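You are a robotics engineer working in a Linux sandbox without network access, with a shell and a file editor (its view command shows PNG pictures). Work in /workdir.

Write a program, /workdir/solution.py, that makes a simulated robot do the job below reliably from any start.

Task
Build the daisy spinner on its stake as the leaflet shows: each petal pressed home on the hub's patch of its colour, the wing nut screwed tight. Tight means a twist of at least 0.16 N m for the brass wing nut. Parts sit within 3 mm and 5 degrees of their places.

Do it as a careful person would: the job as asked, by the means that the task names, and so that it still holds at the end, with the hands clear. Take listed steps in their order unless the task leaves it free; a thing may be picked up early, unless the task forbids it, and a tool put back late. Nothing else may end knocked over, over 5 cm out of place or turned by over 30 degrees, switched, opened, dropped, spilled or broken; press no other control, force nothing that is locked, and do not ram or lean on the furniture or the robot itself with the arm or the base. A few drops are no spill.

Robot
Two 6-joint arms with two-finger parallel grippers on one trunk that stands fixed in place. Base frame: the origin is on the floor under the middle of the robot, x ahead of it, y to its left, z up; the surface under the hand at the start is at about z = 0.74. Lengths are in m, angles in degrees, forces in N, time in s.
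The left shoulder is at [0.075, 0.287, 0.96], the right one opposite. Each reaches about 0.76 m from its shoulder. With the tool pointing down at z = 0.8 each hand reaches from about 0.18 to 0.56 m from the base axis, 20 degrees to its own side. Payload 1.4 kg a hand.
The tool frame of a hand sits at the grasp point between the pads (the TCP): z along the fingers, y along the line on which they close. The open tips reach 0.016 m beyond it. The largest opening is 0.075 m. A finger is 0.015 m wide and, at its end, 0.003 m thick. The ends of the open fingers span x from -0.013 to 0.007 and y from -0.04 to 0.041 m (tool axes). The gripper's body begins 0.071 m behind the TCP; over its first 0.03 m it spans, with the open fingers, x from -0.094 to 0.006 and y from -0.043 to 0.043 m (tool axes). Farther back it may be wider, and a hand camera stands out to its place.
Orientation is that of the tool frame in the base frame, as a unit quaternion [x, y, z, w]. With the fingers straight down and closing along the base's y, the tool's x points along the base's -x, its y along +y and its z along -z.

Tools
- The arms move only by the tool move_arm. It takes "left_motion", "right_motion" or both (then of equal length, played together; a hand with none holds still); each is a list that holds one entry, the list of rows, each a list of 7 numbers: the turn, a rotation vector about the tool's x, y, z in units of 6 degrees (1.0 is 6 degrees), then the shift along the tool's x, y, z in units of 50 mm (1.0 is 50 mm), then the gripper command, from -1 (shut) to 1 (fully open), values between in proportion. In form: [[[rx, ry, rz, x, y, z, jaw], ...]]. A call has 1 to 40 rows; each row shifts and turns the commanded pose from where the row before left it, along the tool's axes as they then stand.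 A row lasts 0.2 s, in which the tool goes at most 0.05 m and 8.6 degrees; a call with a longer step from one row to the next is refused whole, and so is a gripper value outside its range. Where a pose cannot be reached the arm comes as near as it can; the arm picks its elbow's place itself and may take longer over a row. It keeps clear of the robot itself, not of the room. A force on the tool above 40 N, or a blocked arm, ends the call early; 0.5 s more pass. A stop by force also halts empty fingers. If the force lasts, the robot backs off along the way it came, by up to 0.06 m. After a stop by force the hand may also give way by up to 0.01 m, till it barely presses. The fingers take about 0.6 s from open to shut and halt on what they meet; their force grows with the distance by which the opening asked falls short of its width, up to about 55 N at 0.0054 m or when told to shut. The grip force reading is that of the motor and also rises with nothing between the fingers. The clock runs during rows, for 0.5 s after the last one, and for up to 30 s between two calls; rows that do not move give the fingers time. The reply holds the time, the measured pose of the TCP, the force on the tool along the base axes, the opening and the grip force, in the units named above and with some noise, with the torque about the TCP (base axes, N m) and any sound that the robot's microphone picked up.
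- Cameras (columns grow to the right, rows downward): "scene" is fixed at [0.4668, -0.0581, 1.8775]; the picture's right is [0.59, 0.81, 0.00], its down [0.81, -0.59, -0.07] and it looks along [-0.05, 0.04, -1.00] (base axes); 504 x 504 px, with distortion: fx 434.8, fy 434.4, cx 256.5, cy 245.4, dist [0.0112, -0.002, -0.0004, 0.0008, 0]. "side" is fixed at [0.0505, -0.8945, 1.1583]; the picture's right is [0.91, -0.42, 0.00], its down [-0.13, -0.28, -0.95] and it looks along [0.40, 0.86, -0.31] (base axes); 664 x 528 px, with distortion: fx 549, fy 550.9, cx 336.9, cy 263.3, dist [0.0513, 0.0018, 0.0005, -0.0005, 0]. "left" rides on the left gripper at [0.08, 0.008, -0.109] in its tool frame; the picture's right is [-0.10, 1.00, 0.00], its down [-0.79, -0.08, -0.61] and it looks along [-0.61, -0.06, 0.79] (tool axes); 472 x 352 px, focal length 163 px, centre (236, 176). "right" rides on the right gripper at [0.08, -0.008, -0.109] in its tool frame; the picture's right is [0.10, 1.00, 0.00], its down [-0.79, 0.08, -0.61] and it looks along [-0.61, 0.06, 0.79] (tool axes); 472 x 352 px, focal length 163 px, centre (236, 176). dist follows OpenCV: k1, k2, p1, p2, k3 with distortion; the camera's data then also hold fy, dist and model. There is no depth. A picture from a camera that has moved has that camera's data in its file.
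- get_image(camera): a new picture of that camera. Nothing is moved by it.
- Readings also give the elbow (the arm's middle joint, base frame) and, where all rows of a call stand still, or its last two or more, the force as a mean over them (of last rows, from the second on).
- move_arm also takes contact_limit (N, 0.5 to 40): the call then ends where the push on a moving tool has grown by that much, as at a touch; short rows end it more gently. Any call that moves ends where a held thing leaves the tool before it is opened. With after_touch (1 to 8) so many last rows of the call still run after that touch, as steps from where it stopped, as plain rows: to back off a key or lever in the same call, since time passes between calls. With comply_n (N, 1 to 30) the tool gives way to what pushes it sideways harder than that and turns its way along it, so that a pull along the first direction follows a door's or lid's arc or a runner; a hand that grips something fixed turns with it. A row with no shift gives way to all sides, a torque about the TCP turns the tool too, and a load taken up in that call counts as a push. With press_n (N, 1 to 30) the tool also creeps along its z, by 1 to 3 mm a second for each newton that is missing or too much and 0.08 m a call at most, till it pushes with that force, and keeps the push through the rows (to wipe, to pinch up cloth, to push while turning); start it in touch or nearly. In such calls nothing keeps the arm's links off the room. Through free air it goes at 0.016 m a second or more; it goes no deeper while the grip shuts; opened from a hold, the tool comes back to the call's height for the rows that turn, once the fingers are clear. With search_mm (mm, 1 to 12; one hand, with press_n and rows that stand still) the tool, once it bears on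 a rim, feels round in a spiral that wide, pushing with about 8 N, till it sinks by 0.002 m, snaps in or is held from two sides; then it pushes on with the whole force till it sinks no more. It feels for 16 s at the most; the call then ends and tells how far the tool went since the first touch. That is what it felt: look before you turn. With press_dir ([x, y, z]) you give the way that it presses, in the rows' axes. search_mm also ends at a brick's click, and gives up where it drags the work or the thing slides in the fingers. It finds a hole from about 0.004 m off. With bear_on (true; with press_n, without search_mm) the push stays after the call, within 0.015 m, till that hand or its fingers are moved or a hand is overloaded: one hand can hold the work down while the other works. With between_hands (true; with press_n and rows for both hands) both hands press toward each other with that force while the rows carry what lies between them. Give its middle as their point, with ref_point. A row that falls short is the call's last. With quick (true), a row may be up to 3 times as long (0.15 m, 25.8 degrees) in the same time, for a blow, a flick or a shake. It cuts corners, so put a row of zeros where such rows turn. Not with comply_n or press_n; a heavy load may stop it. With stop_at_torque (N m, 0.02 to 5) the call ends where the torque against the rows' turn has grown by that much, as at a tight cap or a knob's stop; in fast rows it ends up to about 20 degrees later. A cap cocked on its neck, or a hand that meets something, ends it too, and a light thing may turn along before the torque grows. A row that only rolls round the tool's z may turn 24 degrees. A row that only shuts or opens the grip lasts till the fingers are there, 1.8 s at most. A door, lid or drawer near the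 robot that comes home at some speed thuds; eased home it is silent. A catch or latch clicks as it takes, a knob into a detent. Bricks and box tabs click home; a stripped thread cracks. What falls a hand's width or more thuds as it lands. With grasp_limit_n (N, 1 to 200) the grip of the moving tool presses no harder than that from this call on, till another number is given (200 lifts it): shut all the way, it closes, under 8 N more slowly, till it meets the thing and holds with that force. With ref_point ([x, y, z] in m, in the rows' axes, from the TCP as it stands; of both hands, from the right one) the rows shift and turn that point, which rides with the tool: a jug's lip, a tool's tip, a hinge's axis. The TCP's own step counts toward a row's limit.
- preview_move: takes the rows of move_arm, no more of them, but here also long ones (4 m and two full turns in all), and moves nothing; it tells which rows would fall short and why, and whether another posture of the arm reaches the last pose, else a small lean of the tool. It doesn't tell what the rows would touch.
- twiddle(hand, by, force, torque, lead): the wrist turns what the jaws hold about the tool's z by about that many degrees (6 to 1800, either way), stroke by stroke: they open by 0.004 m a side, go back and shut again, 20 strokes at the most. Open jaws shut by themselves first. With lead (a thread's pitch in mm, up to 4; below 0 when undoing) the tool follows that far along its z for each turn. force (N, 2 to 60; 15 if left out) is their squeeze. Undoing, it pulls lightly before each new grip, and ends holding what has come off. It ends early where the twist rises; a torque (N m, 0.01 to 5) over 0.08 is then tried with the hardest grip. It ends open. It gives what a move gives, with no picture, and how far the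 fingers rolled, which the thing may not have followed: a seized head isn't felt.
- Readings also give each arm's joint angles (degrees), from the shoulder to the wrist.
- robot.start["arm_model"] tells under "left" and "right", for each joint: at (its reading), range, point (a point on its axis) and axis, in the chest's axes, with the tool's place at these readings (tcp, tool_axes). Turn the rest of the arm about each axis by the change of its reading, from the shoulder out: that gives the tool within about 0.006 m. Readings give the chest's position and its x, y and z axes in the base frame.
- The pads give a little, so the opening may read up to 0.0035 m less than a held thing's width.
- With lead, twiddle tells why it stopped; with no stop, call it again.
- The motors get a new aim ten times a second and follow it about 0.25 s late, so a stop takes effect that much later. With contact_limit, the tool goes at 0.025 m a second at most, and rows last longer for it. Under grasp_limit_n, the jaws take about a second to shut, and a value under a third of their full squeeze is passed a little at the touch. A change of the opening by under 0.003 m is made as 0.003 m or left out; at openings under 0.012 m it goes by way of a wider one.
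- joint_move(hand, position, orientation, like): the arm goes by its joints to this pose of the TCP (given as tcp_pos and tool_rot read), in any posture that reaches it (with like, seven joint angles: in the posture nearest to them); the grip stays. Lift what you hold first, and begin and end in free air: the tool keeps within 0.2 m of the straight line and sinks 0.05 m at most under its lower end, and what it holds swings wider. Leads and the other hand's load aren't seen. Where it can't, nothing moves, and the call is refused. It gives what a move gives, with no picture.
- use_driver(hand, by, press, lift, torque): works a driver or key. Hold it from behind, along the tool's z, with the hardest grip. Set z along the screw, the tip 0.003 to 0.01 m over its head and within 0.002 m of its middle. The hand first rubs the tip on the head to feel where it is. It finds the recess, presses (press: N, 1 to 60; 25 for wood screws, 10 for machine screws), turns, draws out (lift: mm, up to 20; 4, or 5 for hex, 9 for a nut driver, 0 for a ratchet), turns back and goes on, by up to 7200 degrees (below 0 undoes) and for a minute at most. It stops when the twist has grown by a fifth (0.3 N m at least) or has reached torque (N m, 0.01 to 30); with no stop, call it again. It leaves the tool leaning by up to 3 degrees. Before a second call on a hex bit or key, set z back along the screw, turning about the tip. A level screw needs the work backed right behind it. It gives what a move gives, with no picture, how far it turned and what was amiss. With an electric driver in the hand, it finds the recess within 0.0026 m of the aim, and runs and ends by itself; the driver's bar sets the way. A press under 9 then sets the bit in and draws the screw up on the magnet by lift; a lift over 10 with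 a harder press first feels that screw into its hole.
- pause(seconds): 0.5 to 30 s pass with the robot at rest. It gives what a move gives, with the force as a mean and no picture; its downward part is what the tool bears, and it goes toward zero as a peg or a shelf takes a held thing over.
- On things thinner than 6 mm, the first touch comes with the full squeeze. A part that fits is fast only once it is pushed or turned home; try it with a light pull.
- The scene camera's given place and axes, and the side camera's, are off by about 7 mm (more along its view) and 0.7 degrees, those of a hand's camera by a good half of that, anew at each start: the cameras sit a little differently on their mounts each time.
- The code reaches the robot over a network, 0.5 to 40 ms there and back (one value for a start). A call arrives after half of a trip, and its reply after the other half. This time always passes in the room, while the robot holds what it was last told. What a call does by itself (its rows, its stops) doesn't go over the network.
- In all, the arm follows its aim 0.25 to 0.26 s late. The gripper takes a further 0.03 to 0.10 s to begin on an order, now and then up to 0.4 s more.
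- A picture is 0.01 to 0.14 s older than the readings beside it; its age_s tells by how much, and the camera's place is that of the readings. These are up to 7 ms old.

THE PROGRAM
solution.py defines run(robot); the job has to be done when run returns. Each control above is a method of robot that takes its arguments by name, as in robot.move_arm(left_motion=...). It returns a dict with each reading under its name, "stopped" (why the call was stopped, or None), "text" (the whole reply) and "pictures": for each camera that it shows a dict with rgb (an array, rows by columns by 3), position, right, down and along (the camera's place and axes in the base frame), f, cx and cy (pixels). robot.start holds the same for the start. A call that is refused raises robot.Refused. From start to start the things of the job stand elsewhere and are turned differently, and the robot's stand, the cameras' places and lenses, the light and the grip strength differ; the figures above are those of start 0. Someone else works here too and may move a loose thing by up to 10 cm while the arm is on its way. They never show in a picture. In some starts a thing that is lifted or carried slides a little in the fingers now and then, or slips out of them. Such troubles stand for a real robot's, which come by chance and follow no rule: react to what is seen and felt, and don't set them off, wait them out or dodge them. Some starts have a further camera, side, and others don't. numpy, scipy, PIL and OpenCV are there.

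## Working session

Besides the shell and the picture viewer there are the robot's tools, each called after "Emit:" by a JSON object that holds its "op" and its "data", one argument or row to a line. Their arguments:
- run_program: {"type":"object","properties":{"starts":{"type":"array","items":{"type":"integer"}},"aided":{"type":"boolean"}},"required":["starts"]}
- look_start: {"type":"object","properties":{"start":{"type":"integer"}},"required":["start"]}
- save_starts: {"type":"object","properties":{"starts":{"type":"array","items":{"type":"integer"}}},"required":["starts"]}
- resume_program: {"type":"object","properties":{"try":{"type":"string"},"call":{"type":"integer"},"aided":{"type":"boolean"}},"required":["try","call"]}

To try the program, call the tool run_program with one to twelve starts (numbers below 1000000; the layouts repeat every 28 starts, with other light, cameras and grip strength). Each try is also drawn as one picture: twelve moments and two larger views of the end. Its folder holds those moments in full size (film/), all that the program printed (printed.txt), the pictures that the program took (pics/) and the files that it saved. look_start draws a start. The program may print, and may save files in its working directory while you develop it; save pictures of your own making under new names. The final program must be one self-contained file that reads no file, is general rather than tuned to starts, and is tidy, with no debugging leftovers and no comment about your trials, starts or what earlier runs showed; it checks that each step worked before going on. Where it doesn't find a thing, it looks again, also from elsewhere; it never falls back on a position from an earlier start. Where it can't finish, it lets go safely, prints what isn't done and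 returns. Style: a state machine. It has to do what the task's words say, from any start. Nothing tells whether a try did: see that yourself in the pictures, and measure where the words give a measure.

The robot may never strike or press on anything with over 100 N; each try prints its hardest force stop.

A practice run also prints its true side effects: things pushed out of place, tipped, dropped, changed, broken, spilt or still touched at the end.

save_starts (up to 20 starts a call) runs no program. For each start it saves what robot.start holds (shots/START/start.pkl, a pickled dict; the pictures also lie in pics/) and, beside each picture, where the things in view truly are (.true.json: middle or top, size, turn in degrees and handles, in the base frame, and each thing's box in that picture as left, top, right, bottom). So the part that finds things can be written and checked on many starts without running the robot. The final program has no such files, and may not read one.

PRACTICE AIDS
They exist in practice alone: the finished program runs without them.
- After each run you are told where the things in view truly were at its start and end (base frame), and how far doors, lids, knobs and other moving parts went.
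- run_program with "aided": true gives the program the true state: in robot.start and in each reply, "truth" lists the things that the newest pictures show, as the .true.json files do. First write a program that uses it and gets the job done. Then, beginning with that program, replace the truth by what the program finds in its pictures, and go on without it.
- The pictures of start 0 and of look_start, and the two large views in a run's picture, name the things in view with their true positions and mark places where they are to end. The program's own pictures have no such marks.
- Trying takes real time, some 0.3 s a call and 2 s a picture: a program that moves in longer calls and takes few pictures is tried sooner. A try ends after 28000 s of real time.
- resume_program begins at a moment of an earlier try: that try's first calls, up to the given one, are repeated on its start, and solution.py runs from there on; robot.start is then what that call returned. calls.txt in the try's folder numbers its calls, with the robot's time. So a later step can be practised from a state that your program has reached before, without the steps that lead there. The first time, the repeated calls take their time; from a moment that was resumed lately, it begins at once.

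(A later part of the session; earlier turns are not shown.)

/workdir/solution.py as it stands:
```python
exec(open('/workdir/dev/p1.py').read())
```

```bash
cd /workdir; wc -l src/*.py; ls runs | tail -15; cat dev/dev.sh dev/build.sh
```

```text
    96 src/a_geom.py
    68 src/b_kin.py
   129 src/c_shape.py
   125 src/d_things.py
   256 src/e_vision.py
   211 src/f_arm.py
   495 src/g_plan.py
   220 src/h_scene.py
   136 src/i_body.py
   121 src/j_spinner.py
   156 src/k_hands.py
   273 src/l_build.py
   306 src/m_job.py
  2592 total
038_start9
039_start7
040_start7
041_start7
042_start0
042_start11
042_start14
042_start15
042_start18
042_start3
042_start5
042_start7
042_start8
042_start9
043_start3
#!/bin/bash
echo "exec(open('/workdir/dev/r.py').read())" > /workdir/solution.py; [ -n "$1" ] && echo "$1" >> /workdir/solution.py; cd /workdir; python3 -c "exec(open('solution.py').read())"
#!/bin/bash
# concatenates src into solution.py
cd /workdir; python3 - <<'P'
import glob
open('solution.py','w').write('\n\n\n'.join(open(f).read().strip('\n') for f in sorted(glob.glob('src/*.py')))+'\n')
P
python3 -c "exec(open('/workdir/solution.py').read())" && wc -l solution.py
```

```bash
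cd /workdir; cat src/l_build.py src/m_job.py
```

```text
# ---------------------------------------------------- building the spinner

PUSH_RADIUS = 0.035
# The twist read at the wrist, friction included, at which the nut is surely tight.
TIGHT_TWIST = 0.45


class Builder(Hands):
    """What the working hand does at the spinner."""

    def __init__(self, robot, scene, spinner):
        super().__init__(robot, scene)
        self.spinner = spinner
        self.nut_level, self.nut_pitch = LEVELS['nut'], None

    def held_at(self):
        return self.arm.pose @ self.held

    # hub, centre and nut

    def sight_axle(self, R):
        """Measures the axle and the held part from both sides, with the hand as it will be over the axle."""
        pictures = []
        over = pose(R, self.spinner.axle(AXLE_END + 0.022)) @ inv(self.held)
        for side in (-1, 1):
            for across in (SHAPES[self.part].radius / MM + 28, SHAPES[self.part].radius / MM + 8):
                if self.arm.reaches(beside(over, 0, side * across), 3):
                    self.go(beside(over, 0, side * across))
                    pictures.append(self.arm.look())
                    self.check_square(pictures[-1])
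                    pictures[-1].blockers.append((SHAPES[self.part], inv(self.arm.mount) @ self.held))
                    break
        if not pictures:
            raise Setback('the axle cannot be looked at')
        self.spinner.track(pictures)
        self.go(over)

    def hop(self, R, top, bottom, offset):
        """Aims the held part at the axle from one height and lowers it toward another. Returns the height reached."""
        start = beside(pose(R, self.spinner.axle(top)) @ inv(self.held), *offset)
        if self.held_at()[2, 3] < self.spinner.axle(top)[2] - 0.002:
            self.arm.move(shift(z=self.spinner.axle(top)[2] - self.held_at()[2, 3]) @ self.arm.pose, 0.03, free=False)
        self.arm.settle(start)
        self.arm.move(shift(z=bottom - top) @ start, 0.02, free=False)
        return self.held_at()[2, 3] - self.spinner.axle(0)[2]

    def thread_on(self, R):
        """Slips the hub or the centre down the axle."""
        self.sight_axle(R)
        entry = next((offset for offset in 1.8 * TRIES[:9]
                      if self.hop(R, AXLE_END + 0.005, SHOULDER + 0.001, offset) < AXLE_END - 0.0055), None)
        if entry is None or all(self.hop(R, SHOULDER + 0.004, SHOULDER - 0.012, entry + offset) > SHOULDER - 0.005
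                                for offset in TRIES[:9]):
            raise Setback(f'the {self.part} did not go down the axle')
        seat = pose(R, self.spinner.axle(LEVELS[self.part]))
        self.arm.move(beside(shift(z=-0.002) @ seat @ inv(self.held), *entry / 2), 0.03, free=False)
        if self.held_at()[2, 3] > seat[2, 3] + 0.006:
            raise Setback(f'the {self.part} jammed on the axle')
        return seat

    def start_nut(self, R):
        """Sets the nut on the thread, where it sinks lower than when it stands on the axle's end."""
        self.sight_axle(R)
        top, bottom = AXLE_END + 0.005, LEVELS['nut'] - 0.004
        on_the_end = self.hop(R, top, bottom, (0, 5.5))
        for offset in TRIES:
            if self.hop(R, top, bottom, offset) < on_the_end - 0.003:
                return pose(R, self.spinner.axle(LEVELS['nut']))
        raise Setback('the nut did not find the thread')

    # petals

    def pushing_strokes(self, arm, by):
        """The fingertips' poses along an arc that turns the hub, from the gap between two patches that lies best."""
        hub, sense, options = self.scene.places['hub'], np.sign(by), []
        out, relief = outward(arm, hub[:3, 3]), Relief(self.scene.without(*self.spinner.built))
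        for colour, angle in PATCHES.items():
            pushed = heading(hub[:3, 0]) + angle * DEG
            aslant = pushed + by - out
            reach = (0.0069 if colour in self.spinner.built else 0.0025) + 0.0035 * abs(math.cos(aslant)) + 0.004 * abs(math.sin(aslant))
            first, last = pushed - sense * 30 * DEG, pushed + by - sense * reach / PUSH_RADIUS
            angles = np.linspace(first, last, 3 + int(abs(last - first) / (6 * DEG)))
            farthest = max(abs(wrap(angle - out - math.pi)) for angle in angles)
            for lean in (22, 32, 42):
                poses = np.array([tool_pose(out, lean * DEG, apply(pose(rot(Z * angle), hub[:3, 3]), (PUSH_RADIUS, 0, 0.015 + lean / 22e3)))
                                  for angle in (*angles, last - sense * 7 * DEG)])
                options.append((effort(arm, relief, poses, (0,)).max() + 2 * farthest + lean / 40, poses))
        return min(options, key=lambda option: option[0])

    def look_at_spinner(self):
        """Looks at the spinner from over the side that faces the arm."""
        point = self.spinner.axle(LEVELS['centre'])
        for lean in (22, 32, 42, 12):
            T = pose(leaning(self.arm, point, lean, 0), point + 0.07 * Z - 0.03 * rot(Z * outward(self.arm, point))[:, 0])
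            if self.arm.reaches(T, 4):
                self.go(T)
                return self.spinner.track([self.arm.look()])
        raise Setback(f'the {self.arm.side} arm cannot look at the spinner')

    def turn_hub(self, by):
        arm = self.arm
        cost, poses = self.pushing_strokes(arm, by)
        if not np.isfinite(cost):
            raise Setback(f'the {arm.side} arm cannot turn the hub')
        self.go(shift(z=0.035) @ poses[0])
        arm.settle(shift(z=0.014) @ poses[0], 1.5 * MM)
        arm.move(poses[0], 0.03, free=False)
        if arm.pose[2, 3] > poses[0][2, 3] + 0.004:
            raise Setback('the fingertips did not get down between the patches')
        arm.follow([arm.solve(T) for T in poses[1:-1]], free=False)
        arm.move(poses[-1], 0.03, free=False)
        self.rise()
        self.spinner.put_hub(self.scene.places['hub'] @ turn(Z, by))
        self.spinner.track([arm.look()])

    def seat_petal(self):
        """Brings the held petal's holes down over the pegs of its patch."""
        arm, colour = self.arm, self.part

        def seat(height):
            return self.scene.places['hub'] @ mounting(colour) @ shift(z=height)

        def sight(anew=False):
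            picture = arm.look()
            self.check_square(picture)
            self.spinner.track([picture], self.carried(), anew)

        self.go(shift(z=HOVER) @ seat(0) @ inv(self.held))
        sight(anew=True)
        arm.move(seat(0.022) @ inv(self.held), 0.05)
        sight()
        for offset in TRIES[:9]:
            arm.move(seat(0.012) @ inv(self.held), 0.03)
            sight()
            over = beside(seat(0.011) @ inv(self.held), *offset)
            arm.settle(over)
            snaps = arm.snaps
            arm.move(shift(z=-0.012) @ over, 0.012, free=False)
            if arm.snaps > snaps or (inv(seat(0)) @ self.held_at())[2, 3] < 0.0045:
                return seat(0)
        raise Setback(f'the {colour} petal did not go over its pegs')

    def press_petal(self, seat, snaps):
        """Presses the petal till it snaps home."""
        for force in (7, 14, 21, 28, 35):
            if self.arm.snaps > snaps:
                break
            self.arm.push([seat @ turn(Y, 2.5 * DEG) @ shift(z=-0.001) @ inv(self.held)] * 3, -force * Z)
        self.arm.push([seat @ inv(self.held)] * 2, -1.5 * Z)

    # the nut on its thread

    def at_nut(self, yaw, pitch):
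        """The tool's pose with the pads' middle on the nut's wings."""
        ahead = 0.015 * math.tan(pitch - 25 * DEG) * rot(Z * yaw)[:, 0]
        return tool_pose(yaw, pitch, self.spinner.axle(self.nut_level + 0.004) + ahead)

    def yaw_ranges(self, arm):
        """For each pitch of the hand, the widest range of yaws through which it can turn the nut."""
        yaws = outward(arm, self.spinner.axle(0)) + np.radians(np.arange(-120, 121, 4))
        relief, ranges = Relief(self.scene.without('nut', 'stake', 'centre')), {}
        for pitch in np.radians([14, 20, 26, 32, 38, 44]):
            poses = np.array([self.at_nut(yaw, pitch) for yaw in yaws])
            runs = ndimage.label(arm.reaches(poses, 2.5) & (relief.lack(poses, (0.06,), (FAIR,))[:, 0] < 0))[0]
            if runs.any():
                widest = yaws[runs == np.bincount(runs[runs > 0]).argmax()]
                ranges[pitch] = widest.min(), widest.max()
        return ranges

    def wings(self):
        return heading(self.scene.places['nut'][:3, 0])

    def see_nut(self, anew=False):
        """Measures the centre and the turn of the nut on top of it."""
        picture, shape = self.arm.look(), SHAPES['nut']
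        self.spinner.track([picture], [(shape, self.scene.places['nut'])], anew)
        options = []
        for yaw in (0, 30, -30, 60, -60, 90):
            T = pose(rot(Z * (self.wings() + yaw * DEG)), self.spinner.axle(self.nut_level))
            T = fit(shape, T, [picture], leeway(1, 12, 1.5, 1.5), (5, 4, *FINE))[0]
            options.append((likeness(shape, T, picture)[0], T))
            if options[-1][0] > WELL_SEEN:
                break
        score, T = max(options, key=lambda option: option[0])
        if score < 0.3:
            raise Setback('the nut was not seen on the axle')
        self.scene.places['nut'] = pose(rot(Z * heading(T[:3, 0])), self.spinner.axle(self.nut_level))
        return score

    def around_nut(self, yaw, pitch):
        """Brings the open fingers around the nut."""
        arm = self.arm
        if self.nut_pitch == pitch:
            now = yaw + wrap(heading(-arm.pose[:3, 0]) - outward(arm, arm.pose[:3, 3])) - wrap(yaw - outward(arm, arm.pose[:3, 3]))
            arm.follow([arm.solve(self.at_nut(step, pitch)) for step in np.linspace(now, yaw, 2 + int(abs(yaw - now) / (8 * DEG)))[1:]])
        else:
            self.leave_nut()
            arm.opening = 0.06
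            self.go(shift(z=0.035) @ self.at_nut(yaw, pitch))
            self.see_nut(anew=True)
            arm.move(self.at_nut(yaw, pitch), 0.04)
            self.nut_pitch = pitch
        self.see_nut()

    def leave_nut(self):
        if self.nut_pitch is not None:
            self.nut_pitch = None
            self.arm.grip(0.06)
            self.rise(0.04)

    def twist_nut(self, yaws, pitch, **options):
        """Turns the gripping hand through some yaws, bearing lightly toward the stake's place in its cradle."""
        home = np.clip((self.scene.places['cradle'][:3, 3] - self.spinner.axle(0)) * (1, 1, 0), -0.001, 0.001)
        way = [self.arm.solve(shift(*home - 0.0015 * Z) @ self.at_nut(yaw, pitch)) for yaw in yaws]
        self.arm.follow(way, free=False, **options)

    def release_nut(self, start):
        """Opens the fingers and notes how far the hand has turned since it gripped. Returns that angle."""
        turned = (start - heading(-self.arm.pose[:3, 0]) + 0.5) % (2 * math.pi) - 0.5
        self.scene.places['nut'] = self.scene.places['nut'] @ turn(Z, -turned)
        self.nut_level = max(NUT_HOME, self.nut_level - THREAD_PITCH * turned / (2 * math.pi))
        self.arm.grip(0.06)
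        return turned

    def run_nut(self, pitch, low, high):
        """One clockwise stroke, with the nut held by its body or by its wings' tips. Returns whether it met resistance."""
        def start():
            by_body = high - max(0, (high - self.wings() + 12 * DEG) % math.pi - 24 * DEG)
            by_tips = high - (high - self.wings() + 88 * DEG) % math.pi
            return max(by_body, by_tips - 10 * DEG) if by_body > by_tips - 10 * DEG else by_tips

        self.around_nut(start(), pitch)
        yaw = start()
        if abs(wrap(heading(-self.arm.pose[:3, 0]) - yaw)) > 15 * DEG:
            self.around_nut(yaw, pitch)
        self.arm.settle(self.at_nut(yaw, pitch), 1.5 * MM)
        self.arm.grip(0, 25)
        resisted = False
        try:
            self.twist_nut(np.linspace(yaw, low, 2 + int((yaw - low) / (6 * DEG)))[1:], pitch, stop_at_torque=0.12)
        except Setback:
            resisted = True
        self.release_nut(yaw)
        return resisted

    def tightening_grips(self):
        """Costs, arms, pitches and yaws for grips that lie aslant on the wings, ahead of them in the sense of the thread."""
        options = []
        for arm in self.arms:
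            for pitch, (low, high) in self.yaw_ranges(arm).items():
                for yaw in np.arange(low + 6 * DEG, high + 1e-6, 2 * DEG):
                    ahead = (self.wings() - yaw) % math.pi
                    cost = abs(ahead / DEG - 58) + 0.3 * max(0, 30 - (yaw - low) / DEG) + 0.1 * pitch / DEG + 6 * (arm is not self.arm)
                    if 30 * DEG < ahead < 88 * DEG:
                        options.append((cost, arm, pitch, yaw, low))
        return options

    def tighten_nut(self, pitch, yaw, low):
        """Squeezes the wings and turns on in small steps. Returns the greatest twist that the nut bore."""
        arm, wings = self.arm, self.wings()
        self.around_nut(yaw, pitch)
        yaw = max(low, yaw + np.clip(wrap(2 * (self.wings() - wings)) / 2, -15 * DEG, 4 * DEG))
        arm.settle(self.at_nut(yaw, pitch), 1.5 * MM)
        at_ease = arm.moment[2]
        arm.grip(0, 30 if (self.wings() - yaw) % math.pi < 66 * DEG else 50)
        twists = [arm.moment[2] - at_ease]
        for step in np.arange(yaw - 3 * DEG, max(low - 2 * DEG, yaw - 37 * DEG), -3 * DEG):
            if twists[-1] > TIGHT_TWIST:
                break
            self.twist_nut([step] * 2, pitch)
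            twists.append(arm.moment[2] - at_ease)
        self.release_nut(yaw)
        return max(twists)
# ------------------------------------------------------- the state machine

SWEEP = ((0.27, 0.1), (0.3, 0.33), (0.5, 0.35), (0.62, 0.12))
MOST_STEPS, MOST_SETBACKS, MOST_STROKES = 500, 12, 45


class Job:
    """Each state is a method that does one step, checks it and returns the next state."""

    def __init__(self, robot):
        self.robot, self.scene = robot, Scene()
        self.spinner = Spinner(self.scene)
        self.hands = Builder(robot, self.scene, self.spinner)
        self.part, self.aside, self.plan = None, False, None
        self.failed, self.waiting, self.moved_aside = [], [], []
        self.setbacks, self.strokes, self.tight, self.just_searched = 0, 0, False, False

    def run(self):
        state = self.wake
        for _ in range(MOST_STEPS):
            state = self.step(state)
            if state is None:
                break
        self.step(self.withdraw)
        self.report()

    def step(self, state):
        try:
            return state()
        except (Setback, self.robot.Refused) as trouble:
            print(f'{state.__name__}: {trouble}')
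            self.setbacks += 1
            return self.recover if self.setbacks <= MOST_SETBACKS else None

    # getting ready

    def wake(self):
        for arm in self.hands.arms:
            arm.find_mount()
            self.hands.stow(arm)
        return self.find_stake

    def find_stake(self):
        picture = self.hands.overview()
        if self.scene.find_stand([picture]) < SEEN:
            raise Setback('the stake was not found')
        self.scene.survey(LOOSE, [picture])
        self.scene.find_table(picture)
        return self.calibrate

    def calibrate(self):
        for arm in self.hands.arms:
            if arm.table_colour is None:
                self.hands.use(arm)
                self.hands.calibrate()
        return self.choose if all(name in self.scene.places for name in LOOSE) else self.search

    def search(self):
        """Looks for missing things from above, and then with each hand's camera."""
        self.hands.use(None)
        self.scene.places.pop('something', None)
        self.scene.survey(self.spinner.loose, [self.hands.overview()])
        self.just_searched = True
        for arm in self.hands.arms:
            for x, y in SWEEP:
                missing = [name for name in self.spinner.loose if name not in self.scene.places]
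                if missing:
                    self.hands.use(arm)
                    point = np.array([x, y * SIDES[arm.side], TABLE])
                    self.scene.survey(missing, self.hands.views(ring(0.05, 0, 6) + point, (0.26, 0.32), 2))
        if self.spinner.due not in self.scene.places:
            raise Setback(f'the {self.spinner.due} was not found')
        return self.choose

    # deciding

    def choose(self):
        due = self.spinner.due
        if due is None:
            return None if self.tight else self.run_nut
        if due not in self.scene.places:
            return self.search
        if due in PATCHES and abs(self.spinner.turn_needed(due)) > 8 * DEG:
            return self.turn_hub
        self.part, self.aside, self.waiting = due, False, []
        if due == 'hub':
            for name in sorted((name for name in ORDER[1:] if name in self.scene.places), key=self.distance):
                if self.moved_aside.count(name) < 3 and self.under_rotor(name):
                    self.part, self.aside = name, True
                    break
        return self.study

    def middle(self, name):
        return apply(self.scene.places[name], SHAPES[name].middle)

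    def distance(self, name):
        """How far a part is from the nearer arm."""
        return min(arm.distance(self.middle(name)) for arm in self.hands.arms)

    def under_rotor(self, name):
        """Whether a part could no longer be picked up once the parts before it are built in."""
        T, places = self.scene.places[name], self.scene.without(*ORDER)
        if np.linalg.norm(self.middle(name) - self.spinner.axle(0)) > 0.28:
            return False
        rotor = {'hub': self.spinner.hub_for(name)} if name == ORDER[1] else {'rotor': places['stake']}
        if Relief(rotor).depths(T[None], cloud_of(name), ((4, -10),))[0, 0] > 0:
            return True
        return not Route(name, self.hands.arms, {**places, **rotor}).can_take(T)

    def route(self, *without):
        fence = self.scene.off_table.copy()
        for name in self.waiting:
            if name in self.scene.places:
                fence |= np.linalg.norm(CELL_PLACES - self.middle(name)[:2], axis=2) < 0.1
        return Route(self.part, self.hands.arms, self.scene.without(self.part, *without), fence,
                     self.spinner.goals(self.part), self.spinner.outlook(self.part), self.failed)

    def study(self):
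        """Looks closely at the chosen part and at what lies around it."""
        name, hands, T = self.part, self.hands, self.scene.places[self.part]
        middle = self.middle(name)
        hands.use(min(hands.arms, key=lambda arm: arm.distance(middle) - 0.07 * (arm is hands.arm)))
        pictures = hands.views(apply(T, cloud_of(name)[::len(cloud_of(name)) // 12]), (0.19, 0.23, 0.28), 2, [name])
        self.scene.update(name, pictures, thorough=True)
        if name not in self.scene.places:
            return self.search
        if np.linalg.norm(self.middle(name) - middle) > 0.04:
            return self.choose
        near = {other: self.scene.places[other] for other in self.scene.near(name, middle, 0.14) if other in self.spinner.loose}
        self.scene.survey(near, pictures)
        if not self.just_searched and any(other not in self.scene.places for other in near):
            return self.search
        self.scene.places.update({**near, **self.scene.places})
        self.just_searched = False
        return self.decide

    def best_step(self, *without):
        """The cost, the state and the plan of the best way to take the part or to push it, were some things not there."""
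        T, route = self.scene.places[self.part], self.route(*without)
        cost, *plan = route.best_take(T, self.aside)
        if cost > 3 * REGRIP:
            pushing, arm, tools, by = route.best_push(T)
            if np.isfinite(pushing):
                pushing += REGRIP + min(route.best_take(at_rest(self.part, by @ T), self.aside)[0], 15 * REGRIP)
                if pushing < cost:
                    return pushing, self.push, (arm, tools, by)
        return cost, self.take, plan

    def decide(self):
        """Plans to take or push the part, or first to clear away another that hinders this."""
        name = self.part
        near = [other for other in self.scene.near(name, self.middle(name), 0.14) if other in ORDER and other in self.spinner.loose
                and other not in self.waiting and self.moved_aside.count(other) < 5]
        near.sort(key=lambda other: np.linalg.norm(self.middle(other) - self.middle(name)))
        hindrance = next((other for other in near if covers(other, name, self.scene.places)), None)
        if hindrance is None:
            cost, state, self.plan = self.best_step()
            if cost > 4.5 * REGRIP and near and self.best_step(*near)[0] < cost - 2.5 * REGRIP:
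                hindrance = next((other for other in near[:3] if self.best_step(other)[0] < cost - 2.5 * REGRIP), near[0])
            elif np.isfinite(cost):
                return state
            else:
                raise Setback(f'there is no way to get hold of the {name}')
        self.waiting.append(name)
        self.part, self.aside = hindrance, True
        return self.study

    # moving parts

    def push(self):
        arm, tools, by = self.plan
        self.failed.append((arm, tools[0]))
        self.hands.use(arm)
        self.hands.push(self.part, tools, by)
        return self.study

    def take(self):
        arm, grip, stance = self.plan
        self.failed.append((arm, stance @ grip.pose))
        self.hands.use(arm)
        self.hands.take(self.part, grip, stance)
        self.failed.pop()
        return self.carry

    def carry(self):
        """Goes on to build the held part in, or sets it down where it can be taken better."""
        hands, route = self.hands, self.route()
        grip = replace(hands.grip, pose=inv(hands.held), width=max(hands.grip.width, hands.arm.width))
        try:
            drop, rest = route.best_put(hands.arm, grip, self.aside or not hands.square)
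        except Setback:
            grip, hands.held = hands.grip, inv(hands.grip.pose)
            drop, rest = route.best_put(hands.arm, grip, True)
        self.failed.append((hands.arm, drop @ grip.pose))
        if rest is None:
            self.plan = drop[:3, :3]
            return self.build_petal if self.part in PATCHES else self.build_on_axle
        done = hands.set_down(drop, rest)
        self.failed.pop()
        if not done:
            return self.carry
        self.moved_aside.append(self.part)
        return self.search if 'something' in self.scene.places else self.choose

    # building

    def built(self, seat):
        self.spinner.built.append(self.part)
        self.setbacks, self.failed = 0, []
        print(f'the {self.part} is on')
        self.hands.let_go(seat)

    def build_on_axle(self):
        hands = self.hands
        self.built(hands.start_nut(self.plan) if self.part == 'nut' else hands.thread_on(self.plan))
        if self.part != 'nut':
            self.spinner.track([hands.arm.look()])
        return self.choose

    def turn_hub(self):
        hands, by = self.hands, self.spinner.turn_needed(self.spinner.due)
        hands.use(min(hands.arms, key=lambda arm: hands.pushing_strokes(arm, np.clip(by, -1.7, 1.7))[0] + 2 * (arm is not hands.arm)))
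        hands.arm.opening = 0.0
        hands.look_at_spinner()
        by = self.spinner.turn_needed(self.spinner.due)
        if abs(by) > 8 * DEG:
            hands.turn_hub(np.clip(by, -1.7, 1.7))
        return self.choose

    def build_petal(self):
        hands, snaps = self.hands, self.hands.arm.snaps
        try:
            hands.press_petal(hands.seat_petal(), snaps)
        finally:
            if hands.arm.snaps > snaps:
                self.built(self.scene.places['hub'] @ mounting(self.part))
        if hands.part is not None:
            raise Setback(f'the {self.part} petal did not snap home')
        self.spinner.track([hands.arm.look()])
        return self.choose

    def run_nut(self):
        hands = self.hands
        if hands.nut_pitch is None:
            _, arm, *self.plan = max(((min(high - low, 195 * DEG) - 0.5 * pitch, arm, pitch, low, high) for arm in hands.arms
                                      for pitch, (low, high) in hands.yaw_ranges(arm).items()), key=lambda option: option[0])
            hands.use(arm)
        self.strokes += 1
        if self.strokes > MOST_STROKES:
            print('the nut does not come home')
            return None
        return self.tighten if hands.run_nut(*self.plan) else self.run_nut

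    def tighten(self):
        hands = self.hands
        hands.see_nut()
        options = hands.tightening_grips()
        if options:
            _, arm, pitch, yaw, low = min(options, key=lambda option: option[0])
            if arm is not hands.arm:
                hands.leave_nut()
                hands.use(arm)
            self.tight = hands.tighten_nut(pitch, yaw, low) > TIGHT_TWIST
        hands.leave_nut()
        return self.choose

    # troubles, and the end

    def recover(self):
        """Gets the hand free and goes on from what is known."""
        hands = self.hands
        if 'stake' not in self.scene.places:
            return self.find_stake
        if hands.arm is not None:
            hands.leave_nut()
            if hands.part is not None and not hands.holding():
                hands.part = None
            if hands.part is None and hands.arm.opening == 0 and hands.arm.width > 0.004:
                hands.arm.grip(hands.arm.width + 0.008)
            hands.get_clear()
        if hands.part is not None:
            self.aside = True
            return self.carry
        return self.calibrate

    def withdraw(self):
        """Sets down what is still held, and takes the hands away."""
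        hands = self.hands
        hands.leave_nut()
        if hands.holding():
            self.aside = True
            self.carry()
        hands.use(None)

    def report(self):
        missing = [name for name in ORDER if name not in self.spinner.built]
        if missing:
            print('not done: not built in are', ', '.join(missing))
        elif not self.tight:
            print('not done: the wing nut is not tight')
        else:
            print('the daisy spinner is built')


def run(robot):
    Job(robot).run()
```

```bash
cd /workdir; cat src/i_body.py src/j_spinner.py src/k_hands.py
```

```text
# ------------------------------------------------- both arms in the room

# The hand's yaw, pitch and roll (degrees), and the camera's distance, for the views from which an arm learns its errors.
LESSONS = ((0, 10, 0, 0.28), (70, 0, 0, 0.24), (-70, 0, 0, 0.24), (0, 30, 0, 0.22),
           (90, -10, -25, 0.23), (-90, -10, 25, 0.23), (30, 20, 0, 0.21))


def gaze(R, point, distance):
    """The tool's pose with these axes at which its camera has a clear view of a point."""
    return pose(R, point - R @ (EYE + distance * SIGHT))


def parking_place(arm):
    k = SIDES[arm.side]
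    return pose(tool_pose(k * 60 * DEG, 0)[:3, :3], (0.2, k * 0.55, 0.97))


class Body:
    """The two arms, of which one works while the other is parked, and the part that the working one holds."""

    def __init__(self, robot, scene):
        self.robot, self.scene = robot, scene
        self.arms = [Arm(robot, side) for side in SIDES]
        self.arm = None
        self.part, self.held = None, None

    def relief(self, *without):
        return Relief(self.scene.without(self.part, *without))

    def load(self):
        return None if self.part is None else apply(self.held, cloud_of(self.part))

    def rise(self, height=HOVER):
        """Lifts the hand straight up as far as it reaches, or else draws it up and back."""
        arm = self.arm
        for part in (1, 0.7, 0.4):
            goal = shift(z=part * height) @ arm.pose
            if arm.reaches(goal, -1):
                return arm.move(goal, 0.06)
        arm.follow(arm.arc(raised(arm.side, arm.joints, 0.6 * height, 0.002)), free=False)

    def get_clear(self):
        """Lifts the hand till there is room all round it and its load."""
        for _ in range(3):
            if self.relief().lack(self.arm.pose[None], (self.arm.width,), (PASSING,), self.load())[0, 0] > 0:
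                self.rise(0.035)

    def swing(self, goal):
        """Takes the working arm to a posture by a way that touches nothing."""
        if self.arm.room(goal) < -1 * DEG:
            raise Setback(f'the {self.arm.side} arm cannot take that posture')
        for _ in range(2):
            for way in ways(self.arm, self.relief(), goal, self.load())[:4]:
                if self.arm.allowed(way):
                    return self.arm.follow(way)
            self.get_clear()
            self.arm.grip(self.arm.opening)
        raise Setback(f'there is no free way for the {self.arm.side} arm')

    def go(self, T):
        self.swing(self.arm.solve(T))

    def stow(self, arm):
        """Lets the robot find the way to an arm's parking place, from high over the table."""
        T = parking_place(arm)
        arm.take(self.robot.joint_move(hand=arm.side, position=T[:3, 3].tolist(),
                                       orientation=Rotation.from_matrix(T[:3, :3]).as_quat().tolist()))
        arm.command = T

    def use(self, arm):
        """Makes an arm the working one, or with None parks both."""
        if self.arm not in (arm, None):
            self.swing(inverse(self.arm.side, parking_place(self.arm)))
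        self.arm = arm

    def overview(self):
        """The fixed camera's picture."""
        data = self.robot.get_image(camera='scene')['pictures']['scene']
        return Picture(data, camera_pose(data))

    def views(self, points, distances, count, without=()):
        """Pictures of some points on the table, from directions well apart."""
        arm, middle = self.arm, points.mean(0)
        options = [(gaze(leaning(arm, middle, lean, yaw), middle, distance), 20 * distance)
                   for distance in distances for lean in (-15, 0, 15, 30, 45, 58) for yaw in range(-90, 91, 30)]
        poses, costs = (np.array(column) for column in zip(*options))
        free = arm.reaches(poses, 6) & (self.relief().lack(poses, (arm.width, arm.opening), (PASSING,))[:, 0] < 0)
        poses, costs = poses[free], costs[free]
        eyes = (poses @ arm.mount)[:, :3, 3]
        for shape, T in self.scene.shapes('robot', *without):
            if np.linalg.norm(apply(T, shape.middle) - middle) < shape.radius + 0.1:
                costs += [5 * shape.hides(eye, apply(inv(T), points)).mean() for eye in apply(inv(T), eyes)]
        sights = unit(eyes - middle)
        costs += 2 * (1 - sights[:, 2])
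        pictures = []
        for _ in range(count + 4):
            if len(pictures) == count or not np.isfinite(costs).any():
                break
            k = (costs + 0.25 * abs(arm.solve(poses) - arm.joints).max(1)).argmin()
            costs[k] = np.inf
            try:
                self.go(poses[k])
            except Setback:
                continue
            pictures.append(arm.look())
            costs += 4 * np.maximum(0, 1 - np.arccos(np.clip(sights @ sights[k], -1, 1)) / (45 * DEG))
        return pictures

    def calibrate(self):
        """Learns the working arm's errors from views of the cradle, and returns these views."""
        arm, cradle = self.arm, self.scene.places['cradle']
        point, pictures = apply(cradle, (-0.04, 0, 0.02)), []
        for *angles, distance in LESSONS:
            for lean in (0, 10, 20, 30):
                try:
                    self.go(gaze(leaning(arm, point, lean, *angles), point, distance))
                    break
                except Setback:
                    continue
            picture = arm.look()
            pictures.append(picture)
            options = []
            for _, T in search(SHAPES[STAND], [cradle @ turn(Z, yaw * DEG) for yaw in (-8, -4, 0, 4, 8)], picture,
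                               0.06 if len(arm.sightings) < 3 else 0.02)[:2]:
                T = fit(SHAPES[STAND], T, [picture], leeway(4, 4, 15, 15), COARSE)[0]
                T, firmness = fit(SHAPES['cradle'], T, [picture], leeway(4, 4, 15, 15), FINE, [(SHAPES['stake'], T)])
                options.append((likeness(SHAPES['cradle'], T, picture, [(SHAPES['stake'], T)])[0], T, firmness))
            score, T, firmness = max(options, key=lambda option: option[0], default=(0, None, None))
            if score > 0.5:
                arm.learn(picture, T, firmness, cradle)
        if len(arm.sightings) < 4:
            raise Setback(f'the {arm.side} camera did not see the cradle well enough')
        arm.table_colour = np.median([picture.table_colour for picture in pictures], axis=0)
        for picture in pictures:
            picture.pose = arm.true_pose(picture.joints, picture.slack) @ arm.mount
        return pictures
# -------------------------------------------------------------- the spinner

ORDER = ('hub', 'yellow', 'orange', 'red', 'purple', 'blue', 'green', 'centre', 'nut')
# Heights over the table: the parts' undersides as they are put on, the axle's shoulder, its end, and the tight nut's foot.
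LEVELS = {'hub': 0.036, 'centre': 0.060, 'nut': 0.0837}
SHOULDER, AXLE_END, NUT_HOME = 0.076, 0.089, 0.076
THREAD_PITCH = 0.00125


def mounting(name):
    """A built part's pose in the hub's frame."""
    if name in PATCHES:
        return turn(Z, PATCHES[name] * DEG) @ shift(0.0291, 0, 0.0118)
    return shift(z=LEVELS[name] - LEVELS['hub'])


@functools.lru_cache(2)
def rotor_shape(names):
    shape = Shape()
    for name in names:
        shape.add(SHAPES[name], mounting(name))
    return shape.done(3)


class Spinner:
    """The stake and what has been built on it."""

    def __init__(self, scene):
        self.scene, self.places, self.built = scene, scene.places, []

    @property
    def due(self):
        return next((name for name in ORDER if name not in self.built), None)

    @property
    def loose(self):
        return [name for name in LOOSE if name not in self.built]

    @property
    def rotor(self):
        return tuple(name for name in self.built if name != 'nut')

    def axle(self, level):
        """The point of the axle at a height, as it was last seen."""
        if not self.built:
            return apply(self.places['stake'], level * Z)
        name = 'centre' if 'centre' in self.built else 'hub'
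        return apply(self.places[name], 0.012 * Z) + (level - LEVELS[name] - 0.012) * Z

    def hub_for(self, colour):
        """The hub's pose with a colour's patch over the shaft, where the stake can bear a push."""
        yaw = heading(self.places['stake'][:3, 0]) + (180 - PATCHES[colour]) * DEG
        return pose(rot(Z * yaw), self.axle(LEVELS['hub']))

    def turn_needed(self, colour):
        return wrap(heading(self.hub_for(colour)[:3, 0]) - heading(self.places['hub'][:3, 0]))

    def goals(self, name):
        """The poses in which a part may be built in, each with a cost."""
        if name in PATCHES:
            return [((self.places['hub'] if name == self.due else self.hub_for(name)) @ mounting(name), 0.0)]
        first = self.hub_for(ORDER[1]) @ mounting(name)
        return [(first @ turn(Z, yaw * DEG), 2.0 * (name == 'hub' and yaw > 0)) for yaw in range(0, 360, 15)]

    def outlook(self, name):
        """The fixed things and the spinner, as they will be when a part is due."""
        places = self.scene.without(*self.loose)
        if name in ('centre', 'nut') and name != self.due:
            places['rotor'] = shift(z=-0.008) @ places['stake']
        elif name != self.due:
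            places['hub'] = self.hub_for(name)
        return places

    def put_hub(self, T):
        for name in self.rotor:
            self.places[name] = T @ mounting(name)

    def spin_seen(self, picture, fronts):
        """How far the hub has turned from its last pose, by where its colours show."""
        yaws, scores = np.radians(np.arange(-180, 180, 3)), 0
        turns = np.array([self.places['hub'] @ turn(Z, yaw) for yaw in yaws])
        for colour in PATCHES:
            along = [(x, y, 0.008) for x in (15, 30, 55, 75, 95) for y in (-3, 3)] if colour in self.built else \
                [(x, y, 0.0) for x in (-10, 0, 10) for y in (-5, 5)]
            points = apply(mounting(colour), np.array(along) * (MM, MM, 1))
            points = (points @ turns[:, :3, :3].transpose(0, 2, 1) + turns[:, None, :3, 3]).reshape(-1, 3)
            shares = sample(picture.share(colour), picture.project(points)[None])[0]
            scores = scores + np.where(picture.shows(points, fronts), shares, 0.3).reshape(len(yaws), -1).mean(1)
        return yaws[np.argmax(ndimage.gaussian_filter1d(scores, 1.5, mode='wrap') - 0.05 * abs(yaws))]

    def track_stake(self, pictures):
        """Fits the cradle to some pictures, and then the stake that lies loose in it."""
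        T = self.places['stake']
        T = (search(SHAPES[STAND], [T], pictures[0], 0.015) or [(0, T)])[0][1]
        T = fit(SHAPES[STAND], T, pictures, leeway(1, 2, 6, 4), COARSE)[0]
        cradle = fit(SHAPES['cradle'], T, pictures, leeway(1, 2, 6, 4), FINE, [(SHAPES['stake'], T)])[0]
        score = np.mean([likeness(SHAPES['cradle'], cradle, picture, [(SHAPES['stake'], cradle)])[0] for picture in pictures])
        if score < 0.3:
            raise Setback('the cradle was not seen where it should be')
        self.places['cradle'] = cradle
        self.places['stake'] = fit(SHAPES['stake'], cradle, pictures, leeway(0.3, 0.5, 2, 0.3), (FINE[0], *FINE),
                                   [(SHAPES['cradle'], cradle)])[0]
        return score

    def track(self, pictures, fronts=(), anew=True):
        """Fits the stake, or what is built on it, to some pictures."""
        if not self.built:
            return self.track_stake(pictures)
        fronts, name, T = list(fronts), 'centre' if 'centre' in self.built else 'hub', self.places['hub']
        if anew:
            shape, T = rotor_shape(self.rotor), T @ turn(Z, self.spin_seen(pictures[0], fronts))
            T = (search(shape, [T], pictures[0], 0.02, fronts) or [(0, T)])[0][1]
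            T = fit(shape, frame(Z, T[:3, 0], T[:3, 3]), pictures, leeway(1.5, 5, 8, 3), COARSE[1:], fronts)[0]
        fronts += [(SHAPES[other], T @ mounting(other)) for other in self.rotor if other != name]
        known = leeway(1.5, 3, 3, 2.5) if anew else leeway(1, 2, 2, 1)
        T = fit(SHAPES[name], T @ mounting(name), pictures, known, (FINE[0], *FINE), fronts)[0]
        score = np.mean([likeness(SHAPES[name], T, picture, fronts)[0] for picture in pictures])
        if score < 0.3:
            raise Setback(f'the {name} was not seen where it should be')
        self.put_hub(T @ inv(mounting(name)))
        return score
# ------------------------------------------------------ handling the parts

# How far a held part may be from where it is expected: turns about the tool's axes (degrees), then shifts (mm).
HOLDS = {'petal': (2, 4, 2, 2, 0.7, 2), 'hub': (2, 3, 3, 1.5, 0.7, 2), 'centre': (2, 3, 3, 1.5, 0.7, 1.5),
         'nut': (2, 4, 4, 1.5, 0.7, 1.2)}
# Places around an aim that are tried in turn, in mm along and across the hand.
TRIES = np.array([(0, 0), (1, 0), (-1, 0), (0, 1), (0, -1), (1.4, 1.4), (-1.4, -1.4), (1.4, -1.4), (-1.4, 1.4),
                  (2.6, 0), (-2.6, 0), (0, 2.6), (0, -2.6)])


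def nudged(tool, before, after):
    """A tool's pose that is moved along with a part, but not tilted."""
    change, tips = after @ inv(before), apply(tool, TIP * Z)
    return shift(*apply(change, tips)) @ turn(Z, rotvec(change[:3, :3])[2]) @ shift(*-tips) @ tool


def beside(tool, along, across):
    """A tool's pose shifted level, by some mm along and across the hand."""
    side = unit(tool[:3, 1] * (1, 1, 0))
    return shift(*(along * np.cross(Z, side) + across * side) * MM) @ tool


class Hands(Body):
    """What the working hand does with loose parts."""

    def __init__(self, robot, scene):
        super().__init__(robot, scene)
        self.grip, self.square = None, False

    def sight(self, name, T, pictures):
        """Where a part lies that the hand is coming down on."""
        shape, fronts, planned = SHAPES[name], self.scene.fronts(name, T), self.scene.places[name]
        reaches = (4, *FINE)
        if len(pictures) == 1:
            T, reaches = (search(shape, [T], pictures[0], 0.015, fronts) or [(0, T)])[0][1], COARSE[2:] + FINE
        known = leeway(4, 5, 8, 3 if name == 'nut' else 6, shift(*shape.middle) @ pose(planned[:3, :3].T))
        T = fit(shape, T, pictures, known, reaches, fronts, shift(z=0.001) @ planned)[0]
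        if self.scene.likeness(name, T, pictures)[0] < SEEN or gap(T, planned)[0] > 0.02:
            raise Setback(f'the {name} is not where it was')
        return T

    def approach(self, name, tool, opening):
        """Brings the hand just over a planned pose on a part. Returns where the part is seen, and the pictures."""
        arm, planned = self.arm, self.scene.places[name]
        arm.opening = opening
        self.go(shift(z=HOVER) @ tool)
        pictures = [arm.look()]
        T = self.sight(name, planned, pictures)
        arm.move(shift(z=0.02) @ nudged(tool, planned, T), 0.06)
        pictures.append(arm.look())
        return self.sight(name, T, pictures), pictures

    def take(self, name, grip, stance):
        arm, planned, tool = self.arm, self.scene.places[name], stance @ grip.pose
        T, pictures = self.approach(name, tool, grip.opening)
        low = grip.on_table or (name == 'nut' and planned[2, 2] < 0.7)
        deeper = 0.004 * low + 0.4 * grip.opening * abs(tool[2, 1])
        for _ in range(3):
            aim = nudged(tool, planned, T)
            arm.move(shift(z=-deeper) @ aim, 0.025, free=False)
            pictures = [pictures[-1], arm.look()]
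            T = self.sight(name, T, pictures)
            if gap(nudged(tool, planned, T), aim)[0] < 0.002:
                break
        if np.linalg.norm(apply(arm.pose, TIP * Z) - apply(aim, TIP * Z)) > 0.005:
            raise Setback(f'the fingers did not get down beside the {name}')
        lay = inv(arm.pose) @ T
        off = (apply(lay @ grip.pose, TIP * Z) - TIP * Z) * (1, 0, 1)
        arm.grip(0, grip.force)
        if not 0.6 * grip.width < arm.width < grip.opening - 0.003:
            arm.grip(grip.opening)
            raise Setback(f'the fingers missed the {name}')
        self.part, self.grip, self.held = name, grip, shift(*off) @ inv(grip.pose)
        del self.scene.places[name]
        self.rise()
        guesses = [] if self.fits() else [between(self.held, lay, part) for part in (0.5, 1)]
        if guesses and name in PATCHES:
            guesses += [self.held @ about(BAR, rot(X * roll * DEG)) for roll in (-38, 38, -90, 90)]
        self.check_hold(arm.look(), guesses)

    def holding(self):
        return self.part is not None and self.arm.width > 1 * MM

    def fits(self):
        """Whether the fingers stand as far apart as they should in this grip."""
        return abs(self.arm.width - self.grip.width) < (1.2 if self.part in PATCHES else 3) * MM

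    def carried(self):
        """The held part as something that hides other things."""
        return [(SHAPES[self.part], self.arm.pose @ self.held)]

    def check_hold(self, picture, guesses=()):
        """Measures how the part sits in the fingers, and notes whether that is well enough to build it in."""
        if not self.holding():
            raise Setback(f'the {self.part} has slipped out of the fingers')
        shape, tool = SHAPES[self.part], self.arm.pose
        spread = np.array(HOLDS[kind_of(self.part)]) * np.repeat([DEG, MM], 3)

        def option(held, sliding, reaches):
            twisting = 1 if self.fits() else sliding
            known = firmness_in(inv(held) @ shift(z=TIP), spread * (twisting, sliding, twisting, sliding, 1, sliding))
            T = fit(shape, tool @ held, [picture], known, reaches)[0]
            return likeness(shape, T, picture)[0] - 0.01 * sliding, inv(tool) @ T

        options = [option(self.held, 1, (4, *FINE))]
        if options[0][0] < WELL_SEEN or guesses:
            slid = [about(TIP * Z, rot(Y * pitch * DEG)) @ self.held for pitch in (0, -15, 15, -35, 35)]
            options += [option(held, 4, COARSE + FINE) for held in (*guesses, *slid)]
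        score, held = max(options, key=lambda option: option[0])
        if score > 0.3:
            self.held = held
        self.square = score > 0.3 and self.fits()
        return score

    def check_square(self, picture):
        self.check_hold(picture)
        if not self.square:
            raise Setback(f'the {self.part} does not sit right in the fingers')

    def let_go(self, place):
        """Opens the fingers just enough, and takes them up and away from the part."""
        self.scene.places[self.part], self.part = place, None
        self.arm.grip(max(self.grip.release, self.arm.width + 0.006))
        self.rise()

    def set_down(self, drop, rest):
        """Sets the held part down, unless it has slid or something has come to lie at that place."""
        arm, held = self.arm, self.held
        self.go(shift(z=HOVER) @ drop @ inv(held))
        picture = arm.look()
        self.check_hold(picture)
        if gap(held, self.held)[1] > 8 * DEG:
            return False
        tool = drop @ inv(self.held)
        fingers = apply(tool, hand_clouds(round(self.grip.release / MM))[0])
        points = np.vstack([apply(rest, cloud_of(self.part)), fingers[fingers[:, 2] < TABLE + 0.025]])
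        points = np.unique(np.round(points[:, :2] / 0.004), axis=0) * 0.004
        if not self.scene.bare(np.column_stack([points, np.full(len(points), TABLE + 0.002)]), picture, self.carried()):
            return False
        arm.move(shift(z=0.012) @ tool, 0.06)
        arm.move(shift(z=-0.003) @ tool, 0.02, free=False)
        self.let_go(rest)
        return True

    def push(self, name, tools, by):
        """Sets the shut fingertips down behind a part and pushes it over the table."""
        arm, planned = self.arm, self.scene.places[name]
        T = self.approach(name, tools[0], 0.0)[0]
        tips = apply(tools[0], TIP * Z)
        tools = shift(*apply(T @ inv(planned), tips) - tips) @ np.array([*tools, between(*tools[-2:], 1.5), tools[-1]])
        arm.move(shift(z=-0.001) @ tools[0], 0.025, free=False)
        if arm.pose[2, 3] > tools[0][2, 3] + 0.005:
            raise Setback(f'the fingertips did not get down behind the {name}')
        self.scene.places[name] = at_rest(name, by @ planned)
        arm.follow([q for start, end in zip(tools, tools[1:]) for q in arm.line(end, 0.03, start)], free=False)
        self.rise()
```

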